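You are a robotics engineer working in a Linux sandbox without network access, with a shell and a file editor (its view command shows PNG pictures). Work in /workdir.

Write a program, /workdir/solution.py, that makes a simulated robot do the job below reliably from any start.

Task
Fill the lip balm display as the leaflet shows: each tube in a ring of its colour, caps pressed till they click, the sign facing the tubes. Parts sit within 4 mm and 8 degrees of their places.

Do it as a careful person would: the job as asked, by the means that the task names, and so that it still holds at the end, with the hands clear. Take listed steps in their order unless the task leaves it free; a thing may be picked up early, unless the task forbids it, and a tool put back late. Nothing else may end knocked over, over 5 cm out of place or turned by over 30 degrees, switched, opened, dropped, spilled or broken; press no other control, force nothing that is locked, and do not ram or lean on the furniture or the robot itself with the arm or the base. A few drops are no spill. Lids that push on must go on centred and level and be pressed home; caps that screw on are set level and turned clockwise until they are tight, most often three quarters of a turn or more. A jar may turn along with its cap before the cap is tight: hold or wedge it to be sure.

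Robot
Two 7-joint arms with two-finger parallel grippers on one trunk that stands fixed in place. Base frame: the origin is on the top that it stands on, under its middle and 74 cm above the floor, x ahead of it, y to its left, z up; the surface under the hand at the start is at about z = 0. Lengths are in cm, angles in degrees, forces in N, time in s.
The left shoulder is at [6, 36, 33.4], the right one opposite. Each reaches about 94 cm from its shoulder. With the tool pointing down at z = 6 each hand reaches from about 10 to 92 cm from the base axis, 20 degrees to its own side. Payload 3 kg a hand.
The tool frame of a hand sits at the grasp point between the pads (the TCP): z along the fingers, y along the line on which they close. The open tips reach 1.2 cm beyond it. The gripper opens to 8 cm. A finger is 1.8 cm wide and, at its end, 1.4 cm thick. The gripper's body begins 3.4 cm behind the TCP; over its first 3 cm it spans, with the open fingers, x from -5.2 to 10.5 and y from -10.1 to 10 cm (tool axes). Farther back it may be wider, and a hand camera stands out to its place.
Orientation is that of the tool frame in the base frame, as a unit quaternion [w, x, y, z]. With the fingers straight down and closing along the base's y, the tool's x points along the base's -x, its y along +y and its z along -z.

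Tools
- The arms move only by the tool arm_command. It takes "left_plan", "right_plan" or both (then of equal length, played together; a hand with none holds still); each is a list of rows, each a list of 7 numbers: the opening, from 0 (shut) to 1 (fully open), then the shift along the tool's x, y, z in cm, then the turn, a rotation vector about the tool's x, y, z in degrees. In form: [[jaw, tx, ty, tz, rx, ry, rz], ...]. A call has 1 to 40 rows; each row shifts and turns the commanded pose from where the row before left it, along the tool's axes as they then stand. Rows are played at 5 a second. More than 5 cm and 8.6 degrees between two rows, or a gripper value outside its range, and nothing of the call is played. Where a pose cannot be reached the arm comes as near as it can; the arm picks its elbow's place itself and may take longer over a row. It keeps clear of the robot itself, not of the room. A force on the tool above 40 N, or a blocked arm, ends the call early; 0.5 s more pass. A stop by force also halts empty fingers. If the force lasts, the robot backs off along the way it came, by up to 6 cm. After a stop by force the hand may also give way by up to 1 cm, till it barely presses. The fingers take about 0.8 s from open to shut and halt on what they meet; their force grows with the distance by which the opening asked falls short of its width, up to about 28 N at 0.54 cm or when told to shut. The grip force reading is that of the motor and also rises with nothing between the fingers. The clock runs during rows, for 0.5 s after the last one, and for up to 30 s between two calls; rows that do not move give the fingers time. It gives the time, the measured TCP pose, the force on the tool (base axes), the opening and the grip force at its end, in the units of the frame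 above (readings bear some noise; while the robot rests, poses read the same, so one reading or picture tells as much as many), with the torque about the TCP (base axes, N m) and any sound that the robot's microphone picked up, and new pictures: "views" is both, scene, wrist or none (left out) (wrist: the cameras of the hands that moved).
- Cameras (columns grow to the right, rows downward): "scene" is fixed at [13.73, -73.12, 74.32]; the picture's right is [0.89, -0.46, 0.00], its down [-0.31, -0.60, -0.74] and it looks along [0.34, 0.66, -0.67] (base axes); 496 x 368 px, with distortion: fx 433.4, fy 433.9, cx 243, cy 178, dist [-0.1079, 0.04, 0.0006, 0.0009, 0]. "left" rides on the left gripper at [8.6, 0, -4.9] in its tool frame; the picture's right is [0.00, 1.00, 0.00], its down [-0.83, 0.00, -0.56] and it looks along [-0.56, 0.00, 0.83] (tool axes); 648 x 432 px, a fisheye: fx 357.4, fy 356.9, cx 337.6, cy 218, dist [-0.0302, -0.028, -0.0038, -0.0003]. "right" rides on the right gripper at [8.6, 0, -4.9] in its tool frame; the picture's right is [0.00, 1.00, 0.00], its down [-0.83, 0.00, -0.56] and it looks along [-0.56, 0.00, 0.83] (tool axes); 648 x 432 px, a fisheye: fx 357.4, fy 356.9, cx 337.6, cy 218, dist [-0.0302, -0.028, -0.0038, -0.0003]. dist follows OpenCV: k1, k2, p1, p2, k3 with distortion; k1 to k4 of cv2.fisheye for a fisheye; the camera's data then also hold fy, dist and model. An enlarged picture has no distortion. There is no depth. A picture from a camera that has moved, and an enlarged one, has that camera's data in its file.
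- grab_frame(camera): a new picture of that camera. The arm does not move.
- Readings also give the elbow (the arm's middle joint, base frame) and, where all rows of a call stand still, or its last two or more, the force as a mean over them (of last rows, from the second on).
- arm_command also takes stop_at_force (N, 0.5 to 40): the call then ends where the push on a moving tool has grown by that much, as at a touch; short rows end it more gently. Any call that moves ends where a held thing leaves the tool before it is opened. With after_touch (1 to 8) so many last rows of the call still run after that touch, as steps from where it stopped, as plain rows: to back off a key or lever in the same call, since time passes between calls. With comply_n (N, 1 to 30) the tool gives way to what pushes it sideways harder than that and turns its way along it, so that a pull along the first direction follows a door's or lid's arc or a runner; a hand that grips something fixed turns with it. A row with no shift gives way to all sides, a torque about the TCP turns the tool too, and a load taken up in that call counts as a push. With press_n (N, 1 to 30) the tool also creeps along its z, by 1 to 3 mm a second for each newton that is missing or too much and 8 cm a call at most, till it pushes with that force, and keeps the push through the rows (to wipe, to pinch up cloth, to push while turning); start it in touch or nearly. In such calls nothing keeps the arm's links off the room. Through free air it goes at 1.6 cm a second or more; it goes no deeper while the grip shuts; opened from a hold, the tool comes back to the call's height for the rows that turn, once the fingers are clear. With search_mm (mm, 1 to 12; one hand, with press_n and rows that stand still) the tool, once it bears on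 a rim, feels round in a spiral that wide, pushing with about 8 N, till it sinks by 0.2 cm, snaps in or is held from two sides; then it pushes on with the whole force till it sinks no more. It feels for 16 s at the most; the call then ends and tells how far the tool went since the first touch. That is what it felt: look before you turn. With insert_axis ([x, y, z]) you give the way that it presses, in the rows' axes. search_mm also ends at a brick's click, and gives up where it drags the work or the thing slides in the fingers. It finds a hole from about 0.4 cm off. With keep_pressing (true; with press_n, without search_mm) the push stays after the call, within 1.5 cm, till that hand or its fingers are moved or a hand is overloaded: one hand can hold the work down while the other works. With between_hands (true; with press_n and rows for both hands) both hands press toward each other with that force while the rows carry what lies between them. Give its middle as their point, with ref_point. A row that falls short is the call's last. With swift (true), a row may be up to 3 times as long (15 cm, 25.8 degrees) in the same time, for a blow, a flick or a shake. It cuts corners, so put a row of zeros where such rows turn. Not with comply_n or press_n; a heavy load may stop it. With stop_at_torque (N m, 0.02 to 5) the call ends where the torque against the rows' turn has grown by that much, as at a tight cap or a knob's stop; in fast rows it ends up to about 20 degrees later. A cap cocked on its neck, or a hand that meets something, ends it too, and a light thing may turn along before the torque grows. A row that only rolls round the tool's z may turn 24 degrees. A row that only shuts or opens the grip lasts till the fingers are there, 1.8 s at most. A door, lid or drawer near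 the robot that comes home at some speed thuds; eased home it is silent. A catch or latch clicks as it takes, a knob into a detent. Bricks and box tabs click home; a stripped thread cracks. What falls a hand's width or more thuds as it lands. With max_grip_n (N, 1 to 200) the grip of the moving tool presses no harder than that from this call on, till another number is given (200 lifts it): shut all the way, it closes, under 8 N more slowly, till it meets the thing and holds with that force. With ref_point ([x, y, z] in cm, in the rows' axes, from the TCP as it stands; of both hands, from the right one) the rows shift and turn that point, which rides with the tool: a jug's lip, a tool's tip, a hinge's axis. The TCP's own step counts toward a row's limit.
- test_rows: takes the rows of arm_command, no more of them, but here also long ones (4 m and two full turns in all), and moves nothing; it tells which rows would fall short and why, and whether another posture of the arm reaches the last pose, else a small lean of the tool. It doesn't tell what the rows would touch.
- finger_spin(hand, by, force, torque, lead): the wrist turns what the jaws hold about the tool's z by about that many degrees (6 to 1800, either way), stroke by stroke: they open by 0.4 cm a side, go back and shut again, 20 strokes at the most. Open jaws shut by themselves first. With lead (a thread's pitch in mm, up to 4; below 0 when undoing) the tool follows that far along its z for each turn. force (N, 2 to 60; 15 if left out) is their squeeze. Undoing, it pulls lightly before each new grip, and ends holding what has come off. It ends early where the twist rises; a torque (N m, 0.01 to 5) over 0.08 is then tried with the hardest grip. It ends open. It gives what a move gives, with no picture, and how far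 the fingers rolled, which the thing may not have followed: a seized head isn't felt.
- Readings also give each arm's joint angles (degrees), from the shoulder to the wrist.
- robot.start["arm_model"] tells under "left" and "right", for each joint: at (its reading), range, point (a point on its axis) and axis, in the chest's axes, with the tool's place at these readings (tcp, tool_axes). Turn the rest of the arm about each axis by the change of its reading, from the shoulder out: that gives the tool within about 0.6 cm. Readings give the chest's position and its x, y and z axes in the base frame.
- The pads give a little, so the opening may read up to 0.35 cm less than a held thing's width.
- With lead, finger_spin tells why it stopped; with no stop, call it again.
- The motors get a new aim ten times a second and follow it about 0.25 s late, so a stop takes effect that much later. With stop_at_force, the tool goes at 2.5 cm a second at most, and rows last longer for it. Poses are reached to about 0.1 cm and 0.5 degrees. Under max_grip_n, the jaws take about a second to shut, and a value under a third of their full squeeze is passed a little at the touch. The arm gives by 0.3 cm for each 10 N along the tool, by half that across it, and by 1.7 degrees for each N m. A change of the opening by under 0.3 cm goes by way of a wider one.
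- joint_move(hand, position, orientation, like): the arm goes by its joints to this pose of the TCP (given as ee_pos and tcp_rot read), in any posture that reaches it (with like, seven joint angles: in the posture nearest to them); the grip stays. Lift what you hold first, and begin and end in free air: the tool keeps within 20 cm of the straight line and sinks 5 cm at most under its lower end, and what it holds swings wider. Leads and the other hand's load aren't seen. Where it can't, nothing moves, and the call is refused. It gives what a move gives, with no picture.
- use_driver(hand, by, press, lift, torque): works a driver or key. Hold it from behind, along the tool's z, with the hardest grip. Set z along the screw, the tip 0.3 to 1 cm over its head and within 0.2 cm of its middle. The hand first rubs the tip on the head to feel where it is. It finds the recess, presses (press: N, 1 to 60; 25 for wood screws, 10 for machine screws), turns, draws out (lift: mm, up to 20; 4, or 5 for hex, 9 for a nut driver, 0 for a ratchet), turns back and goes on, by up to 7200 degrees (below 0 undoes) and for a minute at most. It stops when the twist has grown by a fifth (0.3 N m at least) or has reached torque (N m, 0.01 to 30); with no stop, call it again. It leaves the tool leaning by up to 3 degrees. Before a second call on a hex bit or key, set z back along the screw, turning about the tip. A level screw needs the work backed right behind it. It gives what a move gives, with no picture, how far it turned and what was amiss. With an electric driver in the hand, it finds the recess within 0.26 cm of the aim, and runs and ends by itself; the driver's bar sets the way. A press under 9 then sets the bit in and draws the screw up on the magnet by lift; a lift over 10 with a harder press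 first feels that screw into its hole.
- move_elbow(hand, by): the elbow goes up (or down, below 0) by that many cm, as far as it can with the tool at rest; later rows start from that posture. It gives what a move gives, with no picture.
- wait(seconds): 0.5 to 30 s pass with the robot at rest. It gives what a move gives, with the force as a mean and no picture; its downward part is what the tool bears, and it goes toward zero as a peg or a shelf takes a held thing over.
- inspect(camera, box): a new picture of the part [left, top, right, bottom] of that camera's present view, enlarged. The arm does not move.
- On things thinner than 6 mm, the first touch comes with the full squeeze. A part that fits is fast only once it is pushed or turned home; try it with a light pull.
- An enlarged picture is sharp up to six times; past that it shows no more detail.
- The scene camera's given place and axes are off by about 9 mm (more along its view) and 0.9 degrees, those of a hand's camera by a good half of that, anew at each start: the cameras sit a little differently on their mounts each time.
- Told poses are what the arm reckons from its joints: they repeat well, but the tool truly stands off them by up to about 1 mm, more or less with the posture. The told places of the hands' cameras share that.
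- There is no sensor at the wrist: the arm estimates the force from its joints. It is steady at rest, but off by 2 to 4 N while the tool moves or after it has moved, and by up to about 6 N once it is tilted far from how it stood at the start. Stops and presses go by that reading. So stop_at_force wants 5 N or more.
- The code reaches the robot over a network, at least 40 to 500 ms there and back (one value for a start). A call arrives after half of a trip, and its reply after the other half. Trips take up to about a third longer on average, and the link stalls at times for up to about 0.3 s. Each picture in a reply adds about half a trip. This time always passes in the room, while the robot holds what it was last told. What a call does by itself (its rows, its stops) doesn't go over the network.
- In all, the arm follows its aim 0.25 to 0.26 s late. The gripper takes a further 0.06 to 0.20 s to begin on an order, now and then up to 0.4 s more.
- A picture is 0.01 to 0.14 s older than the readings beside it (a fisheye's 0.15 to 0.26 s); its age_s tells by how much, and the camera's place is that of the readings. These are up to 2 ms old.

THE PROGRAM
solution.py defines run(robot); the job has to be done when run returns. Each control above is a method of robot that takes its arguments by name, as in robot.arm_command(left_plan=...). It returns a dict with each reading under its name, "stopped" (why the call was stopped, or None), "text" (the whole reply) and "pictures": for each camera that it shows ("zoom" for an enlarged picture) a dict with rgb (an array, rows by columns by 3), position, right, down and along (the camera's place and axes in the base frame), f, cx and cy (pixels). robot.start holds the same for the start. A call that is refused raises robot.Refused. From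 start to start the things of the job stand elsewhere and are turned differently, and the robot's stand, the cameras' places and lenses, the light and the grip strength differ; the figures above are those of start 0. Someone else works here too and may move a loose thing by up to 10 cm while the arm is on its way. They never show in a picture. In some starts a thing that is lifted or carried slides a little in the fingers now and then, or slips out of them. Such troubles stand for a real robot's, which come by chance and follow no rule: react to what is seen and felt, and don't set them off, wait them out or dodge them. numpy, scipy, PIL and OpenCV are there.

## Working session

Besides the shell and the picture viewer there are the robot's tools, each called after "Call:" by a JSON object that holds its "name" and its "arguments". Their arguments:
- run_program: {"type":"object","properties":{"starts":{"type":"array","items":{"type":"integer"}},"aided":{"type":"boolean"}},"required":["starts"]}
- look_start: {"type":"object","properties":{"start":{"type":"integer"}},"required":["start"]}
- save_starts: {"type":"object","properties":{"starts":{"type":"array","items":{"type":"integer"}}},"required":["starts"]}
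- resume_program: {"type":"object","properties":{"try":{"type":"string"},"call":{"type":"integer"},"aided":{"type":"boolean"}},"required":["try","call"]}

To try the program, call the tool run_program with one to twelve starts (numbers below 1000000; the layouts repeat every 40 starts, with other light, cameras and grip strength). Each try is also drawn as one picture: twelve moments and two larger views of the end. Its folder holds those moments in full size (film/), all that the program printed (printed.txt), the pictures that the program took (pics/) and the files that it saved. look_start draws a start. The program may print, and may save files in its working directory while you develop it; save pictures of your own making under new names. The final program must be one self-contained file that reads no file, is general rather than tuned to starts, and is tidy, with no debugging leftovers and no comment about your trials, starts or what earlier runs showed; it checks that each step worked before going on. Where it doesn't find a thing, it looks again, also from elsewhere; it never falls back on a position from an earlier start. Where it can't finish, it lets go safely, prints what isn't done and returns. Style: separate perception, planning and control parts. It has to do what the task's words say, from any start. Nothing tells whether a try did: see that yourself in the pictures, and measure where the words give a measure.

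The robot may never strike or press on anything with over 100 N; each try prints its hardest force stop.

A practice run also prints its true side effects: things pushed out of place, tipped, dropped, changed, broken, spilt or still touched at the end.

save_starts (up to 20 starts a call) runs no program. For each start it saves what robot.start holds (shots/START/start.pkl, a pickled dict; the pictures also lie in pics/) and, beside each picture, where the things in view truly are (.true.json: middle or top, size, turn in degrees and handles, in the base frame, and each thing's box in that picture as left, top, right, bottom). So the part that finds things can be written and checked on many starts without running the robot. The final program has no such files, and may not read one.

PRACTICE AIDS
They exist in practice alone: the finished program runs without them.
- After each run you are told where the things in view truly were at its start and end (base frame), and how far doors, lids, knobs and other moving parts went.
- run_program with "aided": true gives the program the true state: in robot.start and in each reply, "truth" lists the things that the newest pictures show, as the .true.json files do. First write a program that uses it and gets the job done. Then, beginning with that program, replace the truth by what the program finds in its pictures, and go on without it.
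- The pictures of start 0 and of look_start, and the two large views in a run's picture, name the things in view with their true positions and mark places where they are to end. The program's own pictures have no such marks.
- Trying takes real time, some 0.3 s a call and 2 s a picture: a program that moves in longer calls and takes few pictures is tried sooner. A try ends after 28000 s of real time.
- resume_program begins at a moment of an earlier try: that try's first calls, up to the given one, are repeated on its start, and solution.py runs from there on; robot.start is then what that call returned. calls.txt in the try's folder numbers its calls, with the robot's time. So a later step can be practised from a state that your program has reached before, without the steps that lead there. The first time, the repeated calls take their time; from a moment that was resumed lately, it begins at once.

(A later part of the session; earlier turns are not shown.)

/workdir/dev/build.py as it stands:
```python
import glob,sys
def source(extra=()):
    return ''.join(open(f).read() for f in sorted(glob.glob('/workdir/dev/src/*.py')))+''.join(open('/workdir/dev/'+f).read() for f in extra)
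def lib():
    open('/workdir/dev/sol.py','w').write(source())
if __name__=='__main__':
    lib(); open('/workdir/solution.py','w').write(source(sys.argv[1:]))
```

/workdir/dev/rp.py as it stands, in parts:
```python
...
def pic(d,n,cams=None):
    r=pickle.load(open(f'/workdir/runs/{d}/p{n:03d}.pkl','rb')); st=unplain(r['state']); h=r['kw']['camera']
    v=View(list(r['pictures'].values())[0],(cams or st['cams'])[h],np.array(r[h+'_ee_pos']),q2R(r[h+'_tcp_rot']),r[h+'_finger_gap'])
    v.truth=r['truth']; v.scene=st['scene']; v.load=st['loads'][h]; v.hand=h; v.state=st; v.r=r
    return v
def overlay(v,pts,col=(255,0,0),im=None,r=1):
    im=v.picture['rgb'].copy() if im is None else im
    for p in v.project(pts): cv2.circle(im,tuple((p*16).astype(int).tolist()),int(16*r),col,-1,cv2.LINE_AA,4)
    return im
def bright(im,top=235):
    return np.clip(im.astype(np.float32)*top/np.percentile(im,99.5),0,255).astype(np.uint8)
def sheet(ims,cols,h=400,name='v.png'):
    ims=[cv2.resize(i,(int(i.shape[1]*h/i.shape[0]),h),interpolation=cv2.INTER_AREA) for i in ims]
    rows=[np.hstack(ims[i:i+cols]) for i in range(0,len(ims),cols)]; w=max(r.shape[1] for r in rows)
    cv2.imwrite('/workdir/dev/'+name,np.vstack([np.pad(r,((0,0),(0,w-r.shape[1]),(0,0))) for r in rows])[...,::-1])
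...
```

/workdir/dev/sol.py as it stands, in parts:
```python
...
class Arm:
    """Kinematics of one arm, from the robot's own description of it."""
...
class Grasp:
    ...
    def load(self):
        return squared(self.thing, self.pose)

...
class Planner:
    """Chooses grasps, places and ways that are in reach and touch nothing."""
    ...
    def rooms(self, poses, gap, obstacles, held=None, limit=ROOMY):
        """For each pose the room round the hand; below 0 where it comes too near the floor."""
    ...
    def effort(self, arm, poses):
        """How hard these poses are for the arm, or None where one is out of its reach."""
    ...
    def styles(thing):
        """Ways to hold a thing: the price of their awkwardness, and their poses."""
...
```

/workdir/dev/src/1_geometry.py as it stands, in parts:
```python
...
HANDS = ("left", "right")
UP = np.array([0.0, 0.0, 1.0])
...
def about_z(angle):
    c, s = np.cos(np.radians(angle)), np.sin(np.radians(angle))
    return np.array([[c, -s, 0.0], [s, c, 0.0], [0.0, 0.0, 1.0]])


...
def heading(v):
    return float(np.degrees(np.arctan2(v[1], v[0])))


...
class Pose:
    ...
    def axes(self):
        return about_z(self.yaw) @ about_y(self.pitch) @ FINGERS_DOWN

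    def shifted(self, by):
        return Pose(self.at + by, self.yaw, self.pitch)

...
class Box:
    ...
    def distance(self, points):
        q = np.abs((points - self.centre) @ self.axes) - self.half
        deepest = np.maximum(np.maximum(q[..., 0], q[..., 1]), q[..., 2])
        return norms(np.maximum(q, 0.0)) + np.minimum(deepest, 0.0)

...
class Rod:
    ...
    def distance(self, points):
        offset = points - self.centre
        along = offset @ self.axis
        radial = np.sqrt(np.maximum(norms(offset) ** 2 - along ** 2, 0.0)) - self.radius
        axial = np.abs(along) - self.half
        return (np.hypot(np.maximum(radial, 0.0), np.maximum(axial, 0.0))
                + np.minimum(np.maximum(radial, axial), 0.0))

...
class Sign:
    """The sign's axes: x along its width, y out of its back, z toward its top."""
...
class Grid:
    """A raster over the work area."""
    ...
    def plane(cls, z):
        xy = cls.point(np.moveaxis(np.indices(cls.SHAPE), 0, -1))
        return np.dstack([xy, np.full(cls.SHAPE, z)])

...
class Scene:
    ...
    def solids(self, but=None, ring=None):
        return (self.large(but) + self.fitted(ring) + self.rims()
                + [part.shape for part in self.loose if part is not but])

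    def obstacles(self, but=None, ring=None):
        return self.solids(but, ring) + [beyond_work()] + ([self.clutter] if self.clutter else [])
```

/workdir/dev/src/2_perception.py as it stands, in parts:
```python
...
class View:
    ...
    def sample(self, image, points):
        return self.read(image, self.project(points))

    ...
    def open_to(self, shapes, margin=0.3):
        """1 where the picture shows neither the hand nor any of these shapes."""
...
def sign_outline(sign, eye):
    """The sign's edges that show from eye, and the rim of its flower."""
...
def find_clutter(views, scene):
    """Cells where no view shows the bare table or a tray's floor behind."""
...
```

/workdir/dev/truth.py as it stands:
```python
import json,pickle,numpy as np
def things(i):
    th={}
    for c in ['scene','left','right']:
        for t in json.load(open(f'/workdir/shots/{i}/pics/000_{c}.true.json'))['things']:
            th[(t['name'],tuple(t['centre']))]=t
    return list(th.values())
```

```bash
cd /workdir/dev; cat >> rp.py <<'E'
def arms_of(d):
    st=pickle.load(open(f'/workdir/runs/{d}/start.pkl','rb'))
    return [Arm(h,st['arm_model'][h],np.array(st['chest position'])) for h in HANDS]
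def survey_of(d,n0=0,n=25):
    s=pic(d,n).state; return [pic(d,k,s['cams']) for k in range(n0,n0+12)], s['scene']
def draw(sc,V):
    P=Grid.plane(0.); im=np.zeros(Grid.SHAPE+(3,)); n=np.zeros(Grid.SHAPE)
    for v in V:
        m=v.sample(v.open_to([]),P)*np.exp(-np.linalg.norm(P-v.eye,axis=-1)/2+20); im+=v.sample(v.picture['rgb'].astype(np.float32),P)*m[...,None]; n+=m
    im=bright(im/(n[...,None]+1e-30))
    for k,g in enumerate(sc.clutter.gaps): im[(g<0)&(ndimage.maximum_filter(g,3)>0)]=[(0,0,255),(0,255,255),(0,255,0),(255,255,0),(255,0,0)][k]
    for s in sc.solids():
        d=s.distance(P+.6*UP); im[(d<0)&(d>-.3)]=(255,0,255)
    return np.ascontiguousarray(im[::-1,::-1])
E
cat > t.py <<'E'
from rp import *
d='013_start43'
V,sc0=survey_of(d,0,20); sc0.clutter=find_clutter(V,sc0)
sc=pic(d,89).scene; sc.clutter=sc0.clutter
print([(p.name,p.centre,round(p.score,2)) for p in sc.loose], sc.trays, sc.sign)
sheet([draw(sc,V)],1,720)
pl=Planner(arms_of(d),sc)
for th in sc.loose:
  for price,poses in list(pl.styles(th))[::6]:
    poses=poses(); r=pl.rooms(poses,2.44,sc.obstacles(but=th),th.shape); r2=pl.rooms(poses,2.44,sc.solids(but=th),th.shape)
    print(th.centre,poses[0].pitch,(r>.25).sum(),(r2>.25).sum(),[sum(pl.effort(a,[p,p.shifted(8*UP)]) is not None for p,q in zip(poses,r) if q>.25) for a in pl.arms])
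E
OMP_NUM_THREADS=1 python t.py
```

```text
[('white cap', array([29.07, 30.21,  1.05]), 0.8), ('white cap', array([32.46, 30.21,  1.05]), 0.77)] [Box(centre=array([ 36.75, -39.5 ,   0.  ]), axes=array([[ 1.,  0.,  0.],
       [-0.,  1.,  0.],
       [ 0.,  0.,  1.]]), half=array([11.  , 10.25,  0.5 ])), Box(centre=array([36.62, 18.62,  0.  ]), axes=array([[ 0., -1.,  0.],
       [ 1.,  0.,  0.],
       [ 0.,  0.,  1.]]), half=array([10.12, 10.88,  0.5 ]))] Sign(centre=array([43.52, 18.52,  6.56]), axes=array([[ 0.,  1.,  0.],
       [-1.,  0.,  0.],
       [ 0.,  0.,  1.]]))
[29.07 30.21  1.05] 0.0 0 0 [0, 0]
[29.07 30.21  1.05] 10.0 0 0 [0, 0]
[29.07 30.21  1.05] -10.0 0 0 [0, 0]
[29.07 30.21  1.05] 20.0 0 0 [0, 0]
[29.07 30.21  1.05] -20.0 0 0 [0, 0]
[29.07 30.21  1.05] 30.0 0 0 [0, 0]
[29.07 30.21  1.05] -30.0 0 0 [0, 0]
[29.07 30.21  1.05] -35.0 0 0 [0, 0]
[29.07 30.21  1.05] 40.0 0 0 [0, 0]
[29.07 30.21  1.05] -40.0 0 0 [0, 0]
[29.07 30.21  1.05] 50.0 0 0 [0, 0]
[29.07 30.21  1.05] 55.0 0 0 [0, 0]
[32.46 30.21  1.05] 0.0 0 0 [0, 0]
[32.46 30.21  1.05] 10.0 0 0 [0, 0]
[32.46 30.21  1.05] -10.0 0 0 [0, 0]
[32.46 30.21  1.05] 20.0 0 0 [0, 0]
[32.46 30.21  1.05] -20.0 0 0 [0, 0]
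[32.46 30.21  1.05] 30.0 0 0 [0, 0]
[32.46 30.21  1.05] -30.0 0 0 [0, 0]
[32.46 30.21  1.05] -35.0 0 0 [0, 0]
[32.46 30.21  1.05] 40.0 0 0 [0, 0]
[32.46 30.21  1.05] -40.0 0 0 [0, 0]
[32.46 30.21  1.05] 50.0 0 0 [0, 0]
[32.46 30.21  1.05] 55.0 0 0 [0, 0]
```

View /workdir/dev/v.png

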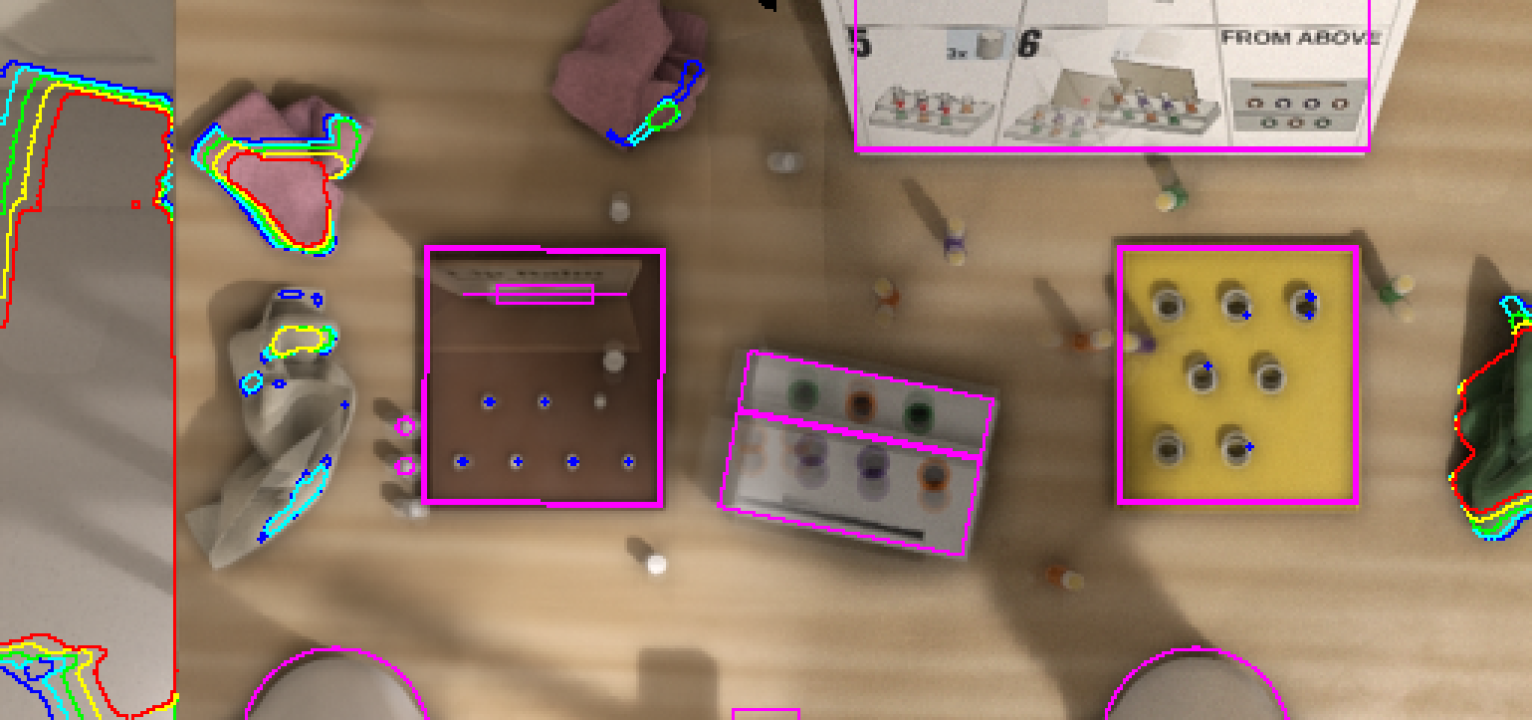

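```bash
cd /workdir/dev; sed -n '/^attempt @[0-9]* sign/,$p' ../runs/013_start46/log.txt | head -42 | cut -c1-230; cat ../runs/013_start46/printed.txt | tail -20
```

```text
attempt @375 sign None
  #376 t672 arm r 8  [40.0, 0.73, 31.01] F [-1.5, 0.0, -1.0] g 2.24 q [56, -6, -8, 129, -1, 57, -13]
  #377 t678 arm r 23  [31.81, -66.52, 31.89] F [-2.2, -1.1, 0.9] g 2.24 q [-3, -35, -44, 145, -26, 64, 21]
pick @378 left sign [43.44 23.49  6.59] pose [43.44 23.49 11.29] 90 0.0 gap 2.0 cost 2.0
  #379 t682 arm l 16  [37.46, 23.51, 19.18] F [-0.3, 1.6, -1.0] g 2.05 q [7, -23, 17, 166, 11, 37, 104]
  #380 p090 
  #381 t684 arm l 4  [43.54, 23.56, 19.26] F [-0.9, -0.4, -0.6] g 2.05 q [2, -13, 17, 156, 6, 37, 104]
  #382 p091 
    measure_sign [43.53 23.5   6.52] -89.7 sup 0.92 err [ 0.03 -0.    0.02] yaw -90.0 tilt 0
  #383 t686 arm l 4  [43.52, 23.4, 14.61] F [-1.5, 0.7, 0.9] g 2.05 q [1, -5, 18, 157, 3, 27, 106]
  #384 t688 arm l 3  [43.45, 23.55, 14.29] F [-0.8, 0.1, 0.9] g 2.05 q [1, -4, 18, 157, 3, 27, 107]
  #385 t690 arm l 9 {'stop_at_force': 8.0} [43.55, 23.45, 11.32] F [0.0, -0.1, 0.1] g 2.05 q [0, 2, 18, 157, -1, 21, 110]
  #386 t692 arm l 2  [43.55, 23.45, 11.32] F [-0.8, 0.6, -0.2] g 0.36 q [0, 2, 18, 157, 0, 22, 109]
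  #387 t694 arm l 6  [43.59, 23.41, 14.88] F [-2.2, -1.0, -1.6] g 0.3 q [1, -5, 18, 157, 4, 28, 106]
fit @387
  #389 t696 arm l 4  [43.54, 23.44, 22.3] F [-1.7, -0.4, -1.5] g 0.3 q [2, -17, 17, 154, 7, 42, 104]
  #390 t702 arm l 25  [31.61, -5.73, 22.45] F [0.0, 1.0, -0.3] g 0.3 q [33, -1, 25, 137, 1, 44, -32]
  #391 t703 arm l 3  [31.78, -5.83, 21.85] F [-0.3, 0.2, -0.4] g 0.3 q [33, 0, 25, 137, 0, 43, -31]
  #392 p092 
    measure_load [-0.05 -0.17  4.99] -0.2 d [ 0.01 -0.19  0.19] 0.0 sup 0.50 err [-0.19  0.05  1.56] yaw 90.0 tilt 0 own 0.1
    measure_block [37.27 -5.76 -0.02] 90.68 d [-0.06  0.03 -0.06] sup 1.00 err [-0.03  0.04 -0.02] yaw 91.0 tilt 0
  #393 t705 arm l 5  [31.82, -5.8, 16.94] F [-1.1, -0.4, -0.2] g 0.3 q [33, 6, 25, 139, -5, 36, -28]
  #394 p093 
    measure_load [ 0.02 -0.18  5.11] -0.1 d [ 0.07 -0.01  0.12] 0.1 sup 0.57 err [-0.16  0.15  1.43] yaw 90.0 tilt 0 own 0.2
    measure_block [37.28 -5.78 -0.02] 90.68 d [ 0.02 -0.02 -0.  ] sup 0.99 err [-0.02  0.02 -0.02] yaw 91.0 tilt 0
  #395 t707 arm l 3  [31.89, -5.84, 16.53] F [-0.6, -0.4, 0.1] g 0.3 q [33, 7, 25, 139, -6, 35, -27]
  #396 t709 arm l 3  [31.88, -5.88, 16.05] F [0.0, -0.1, 0.5] g 0.3 q [33, 8, 25, 139, -5, 34, -28]
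  #397 t710 arm l 12 {'stop_at_force': 9.0} [31.95, -5.96, 15.6] F [-0.4, -0.9, 1.1] g 0.3 q [33, 8, 25, 139, -6, 34, -27] stopped in row 6 (left hand): the force on the tool changed by as much as was asked; the commanded pose now
  #398 t712 arm l 5  [31.89, -5.93, 17.22] F [-0.4, -1.1, -1.4] g 0.3 q [33, 6, 25, 138, -4, 36, -28]
  #399 t714 arm l 3  [31.86, -5.82, 16.99] F [-0.3, 0.1, 0.1] g 0.3 q [33, 6, 25, 139, -5, 36, -27]
  #400 p094 
    measure_load [ 0.09 -0.26  5.38] -0.6 d [ 0.07 -0.08  0.27] 0.4 sup 0.65 err [-0.18  0.18  1.21] yaw 91.0 tilt 0 own 0.4
    measure_block [37.26 -5.78 -0.02] 90.68 d [-0.02  0.   -0.  ] sup 0.98 err [-0.04  0.02 -0.02] yaw 91.0 tilt 0
  #401 t716 arm l 3  [31.9, -5.97, 16.78] F [-1.4, 1.2, 0.2] g 0.3 q [33, 7, 25, 138, -6, 36, -27]
  #402 t717 arm l 3  [31.9, -6.0, 16.35] F [-1.6, 0.1, 0.0] g 0.3 q [33, 7, 25, 138, -6, 36, -27]
  #403 t719 arm l 12 {'stop_at_force': 9.0} [31.98, -5.98, 15.61] F [-0.3, 0.4, 0.2] g 0.3 q [33, 8, 25, 138, -7, 35, -26] stopped in row 7 (left hand): the force on the tool changed by as much as was asked; the commanded pose now
  #404 t721 arm l 5  [31.94, -6.0, 17.19] F [-1.4, 0.2, -1.8] g 0.3 q [33, 6, 25, 138, -5, 37, -27]
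  #405 t722 arm l 3  [31.91, -6.0, 17.4] F [-0.8, -0.4, -1.3] g 0.3 q [33, 6, 25, 138, -5, 37, -28]
  #406 p095 
    measure_load [ 0.14 -0.32  5.07] -1.1 d [ 0.05 -0.06 -0.31] 0.5 sup 0.65 err [-0.21  0.18  1.53] yaw 91.0 tilt 1 own 0.6
    measure_block [37.26 -5.77 -0.02] 90.67 d [-0.01  0.   -0.  ] sup 0.98 err [-0.04  0.03 -0.02] yaw 91.0 tilt 0
  #407 t724 arm l 3  [31.94, -6.11, 16.37] F [-0.9, 0.8, -0.7] g 0.3 q [33, 8, 25, 137, -6, 37, -26]
sign None: the sign does not go into its place
sign None: the sign does not go into its place
sign None: the left arm fell short
sign None: the left arm fell short
sign None: the left arm was stopped: stopped in row 2 (left hand): the force on the tool passed its limit at 54 N (the readings are from after the stop); the commanded pose is now the measured one
sign None: the left arm was stopped: stopped in row 2 (left hand): the force on the tool passed its limit at 51 N (the readings are from after the stop); the commanded pose is now the measured one
done [0, 1, 2, 3, 4, 5, 6] [0, 1, 2, 3, 4, 5, 6] False t 823.8 pics 109 calls 481
```

```bash
cd /workdir/dev; cat > t.py <<'E'
from rp import *
ims=[]
for d,n in (('013_start46',92),('013_start46',93),('013_start41',108),('013_start41',109)):
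    v=pic(d,n); t=[t for t in v.truth if 'sign' in t['name']][0]; print(t)
    s=Sign(np.array(t['centre'],float),about_z(t['yaw'])); p,_,f=sign_outline(s,v.eye)
    ims.append(overlay(v,p[f],im=bright(v.picture['rgb']),r=.7))
sheet(ims,2,480)
E
OMP_NUM_THREADS=1 python t.py
```

```text
{'name': 'lip balm sign', 'centre': [31.8, -5.9, 15.3], 'size': [13.8, 0.4, 12.0], 'yaw': 90.0, 'tilt': 0, 'foot_top_z': [9.3, 21.3]}
{'name': 'lip balm sign', 'centre': [31.8, -5.9, 10.4], 'size': [13.8, 0.4, 12.0], 'yaw': 90.0, 'tilt': 0, 'foot_top_z': [4.4, 16.4]}
{'name': 'lip balm sign', 'centre': [27.6, -3.4, 16.9], 'size': [13.8, 0.4, 12.0], 'yaw': -18.0, 'tilt': 0, 'foot_top_z': [10.9, 22.9]}
{'name': 'lip balm sign', 'centre': [27.9, -3.5, 12.1], 'size': [13.8, 0.4, 12.0], 'yaw': -18.0, 'tilt': 1, 'foot_top_z': [6.1, 18.2]}
```

View /workdir/dev/v.png

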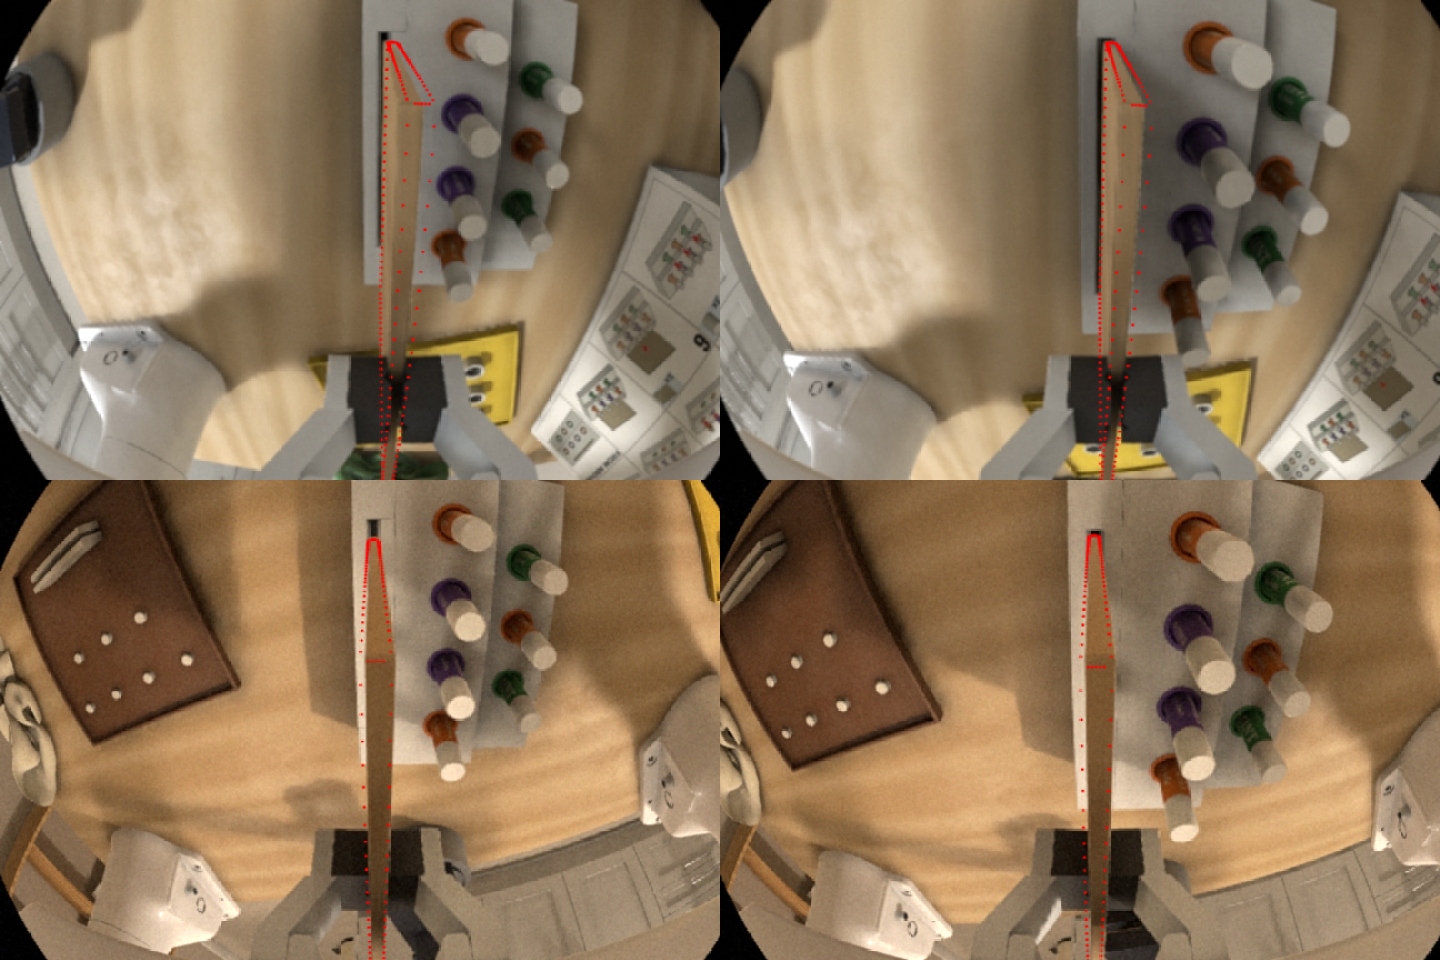

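```bash
cd /workdir/dev; cat > t.py <<'E'
from rp import *
import os
for d in ('013_start43','013_start40','013_start41','013_start46'):
  last={}
  for n in range(200):
    f=f'/workdir/runs/{d}/p{n:03d}.pkl'
    if not os.path.exists(f): break
    r=pickle.load(open(f,'rb'))
    for t in r['truth'] or []:
        if t['name'] in('lip balm sign','display block'):
            k=(t['centre'],t['yaw'],t['tilt'])
            if t['name'] in last and last[t['name']][1]!=k: print(d,t['name'],last[t['name']],'->',n,k)
            last[t['name']]=(n,k)
E
OMP_NUM_THREADS=1 python t.py | head -40; grep -n -A16 "^pick @217" ../runs/013_start43/log.txt | cut -c1-200
```

```text
013_start43 lip balm sign (86, ([43.5, 18.5, 6.5], -90.0, 0)) -> 87 ([43.7, 18.6, 6.5], -91.0, 0)
013_start41 lip balm sign (107, ([43.5, 18.5, 6.5], -90.0, 0)) -> 108 ([27.6, -3.4, 16.9], -18.0, 0)
013_start41 lip balm sign (108, ([27.6, -3.4, 16.9], -18.0, 0)) -> 109 ([27.9, -3.5, 12.1], -18.0, 1)
013_start41 lip balm sign (109, ([27.9, -3.5, 12.1], -18.0, 1)) -> 110 ([27.9, -3.4, 9.0], -17.0, 1)
013_start46 lip balm sign (91, ([43.5, 23.5, 6.5], -90.0, 0)) -> 92 ([31.8, -5.9, 15.3], 90.0, 0)
013_start46 lip balm sign (92, ([31.8, -5.9, 15.3], 90.0, 0)) -> 93 ([31.8, -5.9, 10.4], 90.0, 0)
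013_start46 lip balm sign (93, ([31.8, -5.9, 10.4], 90.0, 0)) -> 94 ([31.8, -5.9, 10.4], 91.0, 0)
013_start46 lip balm sign (94, ([31.8, -5.9, 10.4], 91.0, 0)) -> 95 ([31.8, -6.0, 10.8], 91.0, 1)
013_start46 lip balm sign (95, ([31.8, -6.0, 10.8], 91.0, 1)) -> 96 ([31.9, -6.0, 15.4], 91.0, 1)
013_start46 lip balm sign (96, ([31.9, -6.0, 15.4], 91.0, 1)) -> 97 ([31.9, -6.1, 10.0], 91.0, 2)
013_start46 lip balm sign (97, ([31.9, -6.1, 10.0], 91.0, 2)) -> 98 ([31.9, -6.1, 9.8], 90.0, 2)
013_start46 lip balm sign (98, ([31.9, -6.1, 9.8], 90.0, 2)) -> 99 ([31.9, -5.9, 10.0], 91.0, 2)
013_start46 lip balm sign (99, ([31.9, -5.9, 10.0], 91.0, 2)) -> 100 ([32.0, -6.1, 14.6], 91.0, 1)
013_start46 lip balm sign (100, ([32.0, -6.1, 14.6], 91.0, 1)) -> 101 ([31.9, -6.0, 9.6], 91.0, 2)
013_start46 lip balm sign (101, ([31.9, -6.0, 9.6], 91.0, 2)) -> 102 ([32.0, -5.9, 15.0], 91.0, 1)
013_start46 lip balm sign (102, ([32.0, -5.9, 15.0], 91.0, 1)) -> 103 ([31.9, -6.0, 9.7], 91.0, 2)
013_start46 lip balm sign (103, ([31.9, -6.0, 9.7], 91.0, 2)) -> 104 ([31.9, -6.0, 9.6], 91.0, 2)
013_start46 lip balm sign (104, ([31.9, -6.0, 9.6], 91.0, 2)) -> 105 ([32.0, -6.0, 14.5], 91.0, 1)
013_start46 lip balm sign (105, ([32.0, -6.0, 14.5], 91.0, 1)) -> 106 ([31.9, -6.0, 9.5], 91.0, 2)
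013_start46 lip balm sign (106, ([31.9, -6.0, 9.5], 91.0, 2)) -> 107 ([32.0, -6.0, 14.2], 91.0, 2)
013_start46 lip balm sign (107, ([32.0, -6.0, 14.2], 91.0, 2)) -> 108 ([32.0, -6.1, 9.3], 91.0, 2)
294:pick @217 right white cap [37.93 12.79  1.55] pose [37.89 12.75  2.2 ] 50 -10.0 gap 3.3 cost 1.6
295-  #218 t414 arm r 9  [37.96, 12.76, 11.19] F [-0.5, -0.9, -0.2] g 3.25 q [63, 23, -6, 128, 2, 20, 6]
296-  #219 p060 
297-    find_parts w(37.8,12.5)0.96
298-    measure_part white cap [37.88 12.62  1.54] d [-0.04 -0.16 -0.01] sup 0.82 err [-0.02 -0.18 -0.06] yaw -94.0 tilt 0
299-  #220 t416 arm r 4  [37.82, 12.57, 4.76] F [0.5, -0.7, 0.3] g 3.25 q [61, 32, -4, 126, 4, 12, 5]
300-  #221 p061 [258, 208, 416, 366]
301-    measure_part white cap [37.94 12.7   1.51] d [ 0.06  0.07 -0.03] sup 0.58 err [ 0.04 -0.1  -0.09] yaw -94.0 tilt 0
302-  #222 t418 arm r 3  [37.89, 12.74, 4.45] F [0.3, -0.9, 0.5] g 3.25 q [61, 32, -4, 126, 4, 12, 5]
303-  #223 t420 arm r 7 {'stop_at_force': 8.0} [37.92, 12.65, 2.2] F [0.7, 0.1, 0.8] g 3.25 q [61, 36, -3, 124, 4, 11, 5]
304-  #224 t422 arm r 2  [37.91, 12.65, 2.22] F [0.6, 0.2, 0.7] g 1.56 q [61, 36, -3, 124, 4, 11, 5]
305-  #225 t424 arm r 6  [37.95, 12.64, 5.69] F [0.3, 0.6, 0.4] g 1.56 q [62, 30, -5, 126, 2, 14, 6]
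306-fit @225
307-  #227 t426 arm r 3  [37.9, 12.65, 8.65] F [-0.1, -0.2, 1.1] g 1.56 q [62, 26, -4, 127, 2, 17, 6]
308-  #228 t429 arm r 11  [30.72, -0.73, 17.32] F [0.0, 0.1, 0.5] g 1.56 q [37, -5, 17, 152, 21, 30, -82]
309-  #229 p062 
310-    measure_load [-0.08 -0.01  0.84] 12.1 d [-0.14 -0.01  0.12] 2.6 sup 0.90 err [ 0.03  0.07 -0.19] yaw -25.0 tilt 0 own 2.5
```

```bash
cd /workdir/dev; cat > t.py <<'E'
from rp import *
from truth import things
for d in ('013_start43','013_start40','013_start41','013_start46'):
    sc=pic(d,25).scene; print(d,sc.sign.centre,[(t.centre,t.half,round(heading(t.axes[:,0]))) for t in sc.trays], sc.leaflet.centre, sc.leaflet.half)
for i in (9,2,4,5,25):
    print(i,[(t['name'][-8:],t['centre'],t.get('yaw'),t.get('tilt')) for t in things(i) if t.get('tilt',0)>10 or 'block' in t['name'] or 'sign' in t['name']])
E
OMP_NUM_THREADS=1 python t.py; cat a.txt b.txt
```

```text
013_start43 [43.52 18.52  6.56] [(array([ 36.75, -39.5 ,   0.  ]), array([11.  , 10.25,  0.5 ]), 0), (array([36.62, 18.62,  0.  ]), array([10.12, 10.88,  0.5 ]), 90)] [ 68.14 -29.    10.23] [ 7.   21.75 15.  ]
013_start40 [42.19 27.24  6.53] [(array([ 37.28, -33.55,   0.  ]), array([10.16, 11.23,  0.5 ]), 85), (array([35.26, 26.79,  0.  ]), array([11.02, 10.06,  0.5 ]), 4)] [ 64.68 -31.08  10.23] [ 7.   21.88 15.  ]
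013_start41 [43.43 18.51  6.41] [(array([ 34.42, -44.16,   0.  ]), array([11.07, 10.22,  0.5 ]), 8), (array([36.38, 18.5 ,  0.  ]), array([10.  , 10.88,  0.5 ]), 90)] [ 67.71 -34.06  10.23] [ 7.   21.88 15.  ]
013_start46 [43.44 23.49  6.59] [(array([ 37.53, -37.27,   0.  ]), array([11.1 , 10.16,  0.5 ]), 13), (array([36.38, 23.5 ,  0.  ]), array([10.  , 10.88,  0.5 ]), 90)] [ 68.15 -28.    10.23] [ 7.   21.75 15.  ]
9 [('ay block', [18.6, 3.0, 2.3], -119.0, 0), ('alm sign', [40.3, 27.5, 6.5], -90.0, 0)]
2 [('ay block', [30.0, -10.4, 2.3], 91.0, 0), ('alm sign', [43.5, 18.5, 6.5], -90.0, 0), ('balm cap', [34.1, 5.9, 0.8], 95.0, 89)]
4 [('ay block', [41.8, 16.8, 2.3], 177.0, 0), ('alm sign', [43.5, 38.5, 6.5], -90.0, 0), ('balm cap', [18.6, 32.6, 0.8], 145.0, 90)]
5 [('ay block', [41.9, 0.3, 2.3], -65.0, 0), ('alm sign', [43.9, 30.7, 6.5], -95.0, 0), ('balm cap', [50.0, 23.0, 0.8], -86.0, 90)]
25 [('ay block', [33.3, 2.1, 2.3], -9.0, 0), ('alm sign', [43.5, 27.6, 6.5], -90.0, 0), ('balm cap', [23.1, 20.5, 0.8], -87.0, 89)]
442 1941
0 [l[45.1 25.5]p-35>-29 c4.4] Sr0c0.2 6s
1 r5 [l[ 24.2 -41.3]p-40>-40 c3.0] Sr0c0.6 5s
2 [r[34.1  5.9]p0>0 c3.9] [l[48.  0.]p45>-33 c1.5] Sl0c1.8 5s
3 Sl0c2.0 2s
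4 l5 [l[18.6 32.6]p50>-28 c3.8] Sl0c1.2 4s
5 [l[50. 23.]p45>-33 c0.1] [l[41.8 37.1]p-35>-29 c5.4] Sr0c0.6 5s
6 Sl0c1.8 4s
7 [l[ 21.2 -34.7]p-40>-40 c4.2] [l[ 21.7 -39.1]p-40>-40 c2.9] Sl0c0.5 7s
8 [r[ 41.  -48.5]p0>0 c0.7] r6 [l[ 21.  -35.7]p-40>-40 c2.8] Sl0c0.7 8s
9 [l[ 20.6 -34.5]p-40>-40 c2.8] [l[ 32. -35.]p-10>-10 c0.8] [l[ 40. -20.]p0>0 c0.0] [l[ 40. -20.]p0>0 c0.0] l5 Sr0c0.7 6s
10 r5 [r[18.  36.2]p50>50 c5.0] Sr-10c1.9 8s
11 [r[ 51.5 -14.3]p0>0 c0.1] [l[ 44. -14.]p0>0 c0.0] [l[ 44. -14.]p0>0 c0.0] Sl0c2.0 5s
12 [r[ 18.9 -44.8]p40>40 c4.0] r5 [r[17.4 26.9]p40>40 c3.0] Sr0c0.3 7s
13 l5 [r[16.  31.3]p50>50 c5.1] FAIL[array([34.9, 34.9,  1.6])] Sr0c1.2 8s
14 Sl0c2.8 2s
15 r5 Sl0c0.6 4s
16 Sl0c1.2 3s
17 [l[ 21.2 -37.9]p-40>-40 c3.1] l5 [r[17.1 32.6]p50>50 c4.6] Sr0c0.3 7s
18 r5 Sr0c0.2 3s
19 [r[18.6 37.9]p50>50 c4.0] Sl0c1.1 2s
{0.0: 185, -20.0: 8, 20.0: 12, 10.0: 26, -10.0: 27, 30.0: 11, -30.0: 5}
442 1941
20 [l[ 15.6 -26.2]p-40>-40 c2.8] Sr0c0.2 5s
21 r5 Sl0c2.1 5s
22 r5 Sr0c0.4 5s
23 [l[ 20.9 -37.7]p-40>-40 c3.1] Sl0c0.4 5s
24 FAIL[array([33.4, 34. ,  1.6])] Sr0c0.3 10s
25 [r[23.1 20.5]p45>-33 c1.4] Sr0c0.3 4s
26 r5 [l[46.2 25.3]p-35>-29 c4.0] [l[46.2 17.2]p-35>-29 c4.2] Sr0c1.7 7s
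27 [r[14.2 25.2]p50>50 c3.7] Sl0c0.8 4s
28 Sr0c0.7 4s
29 Sr0c0.1 4s
30 [l[20.6 42.4]p40>40 c4.0] Sl0c1.0 3s
31 Sr0c0.2 6s
32 Sr0c0.1 4s
33 [l[ 17.1 -28.2]p-40>-40 c2.8] [r[21.7 35.7]p40>40 c3.3] Sr0c0.2 4s
34 Sl0c1.9 2s
35 [l[ 21.9 -34.8]p-35>-35 c2.5] Sl0c0.6 5s
36 Sl0c1.9 3s
37 [l[ 21.7 -34.5]p-35>-35 c2.4] Sl0c0.8 4s
38 [l[ 16.7 -30.5]p55>55 c4.1] [r[20.7 34.5]p40>40 c3.2] Sr0c0.3 5s
39 [l[ 17.1 -25. ]p-35>-35 c2.4] l5 Sl0c0.7 6s
{0.0: 183, 10.0: 21, 30.0: 10, -10.0: 27, -30.0: 10, -20.0: 16, 20.0: 8}
```

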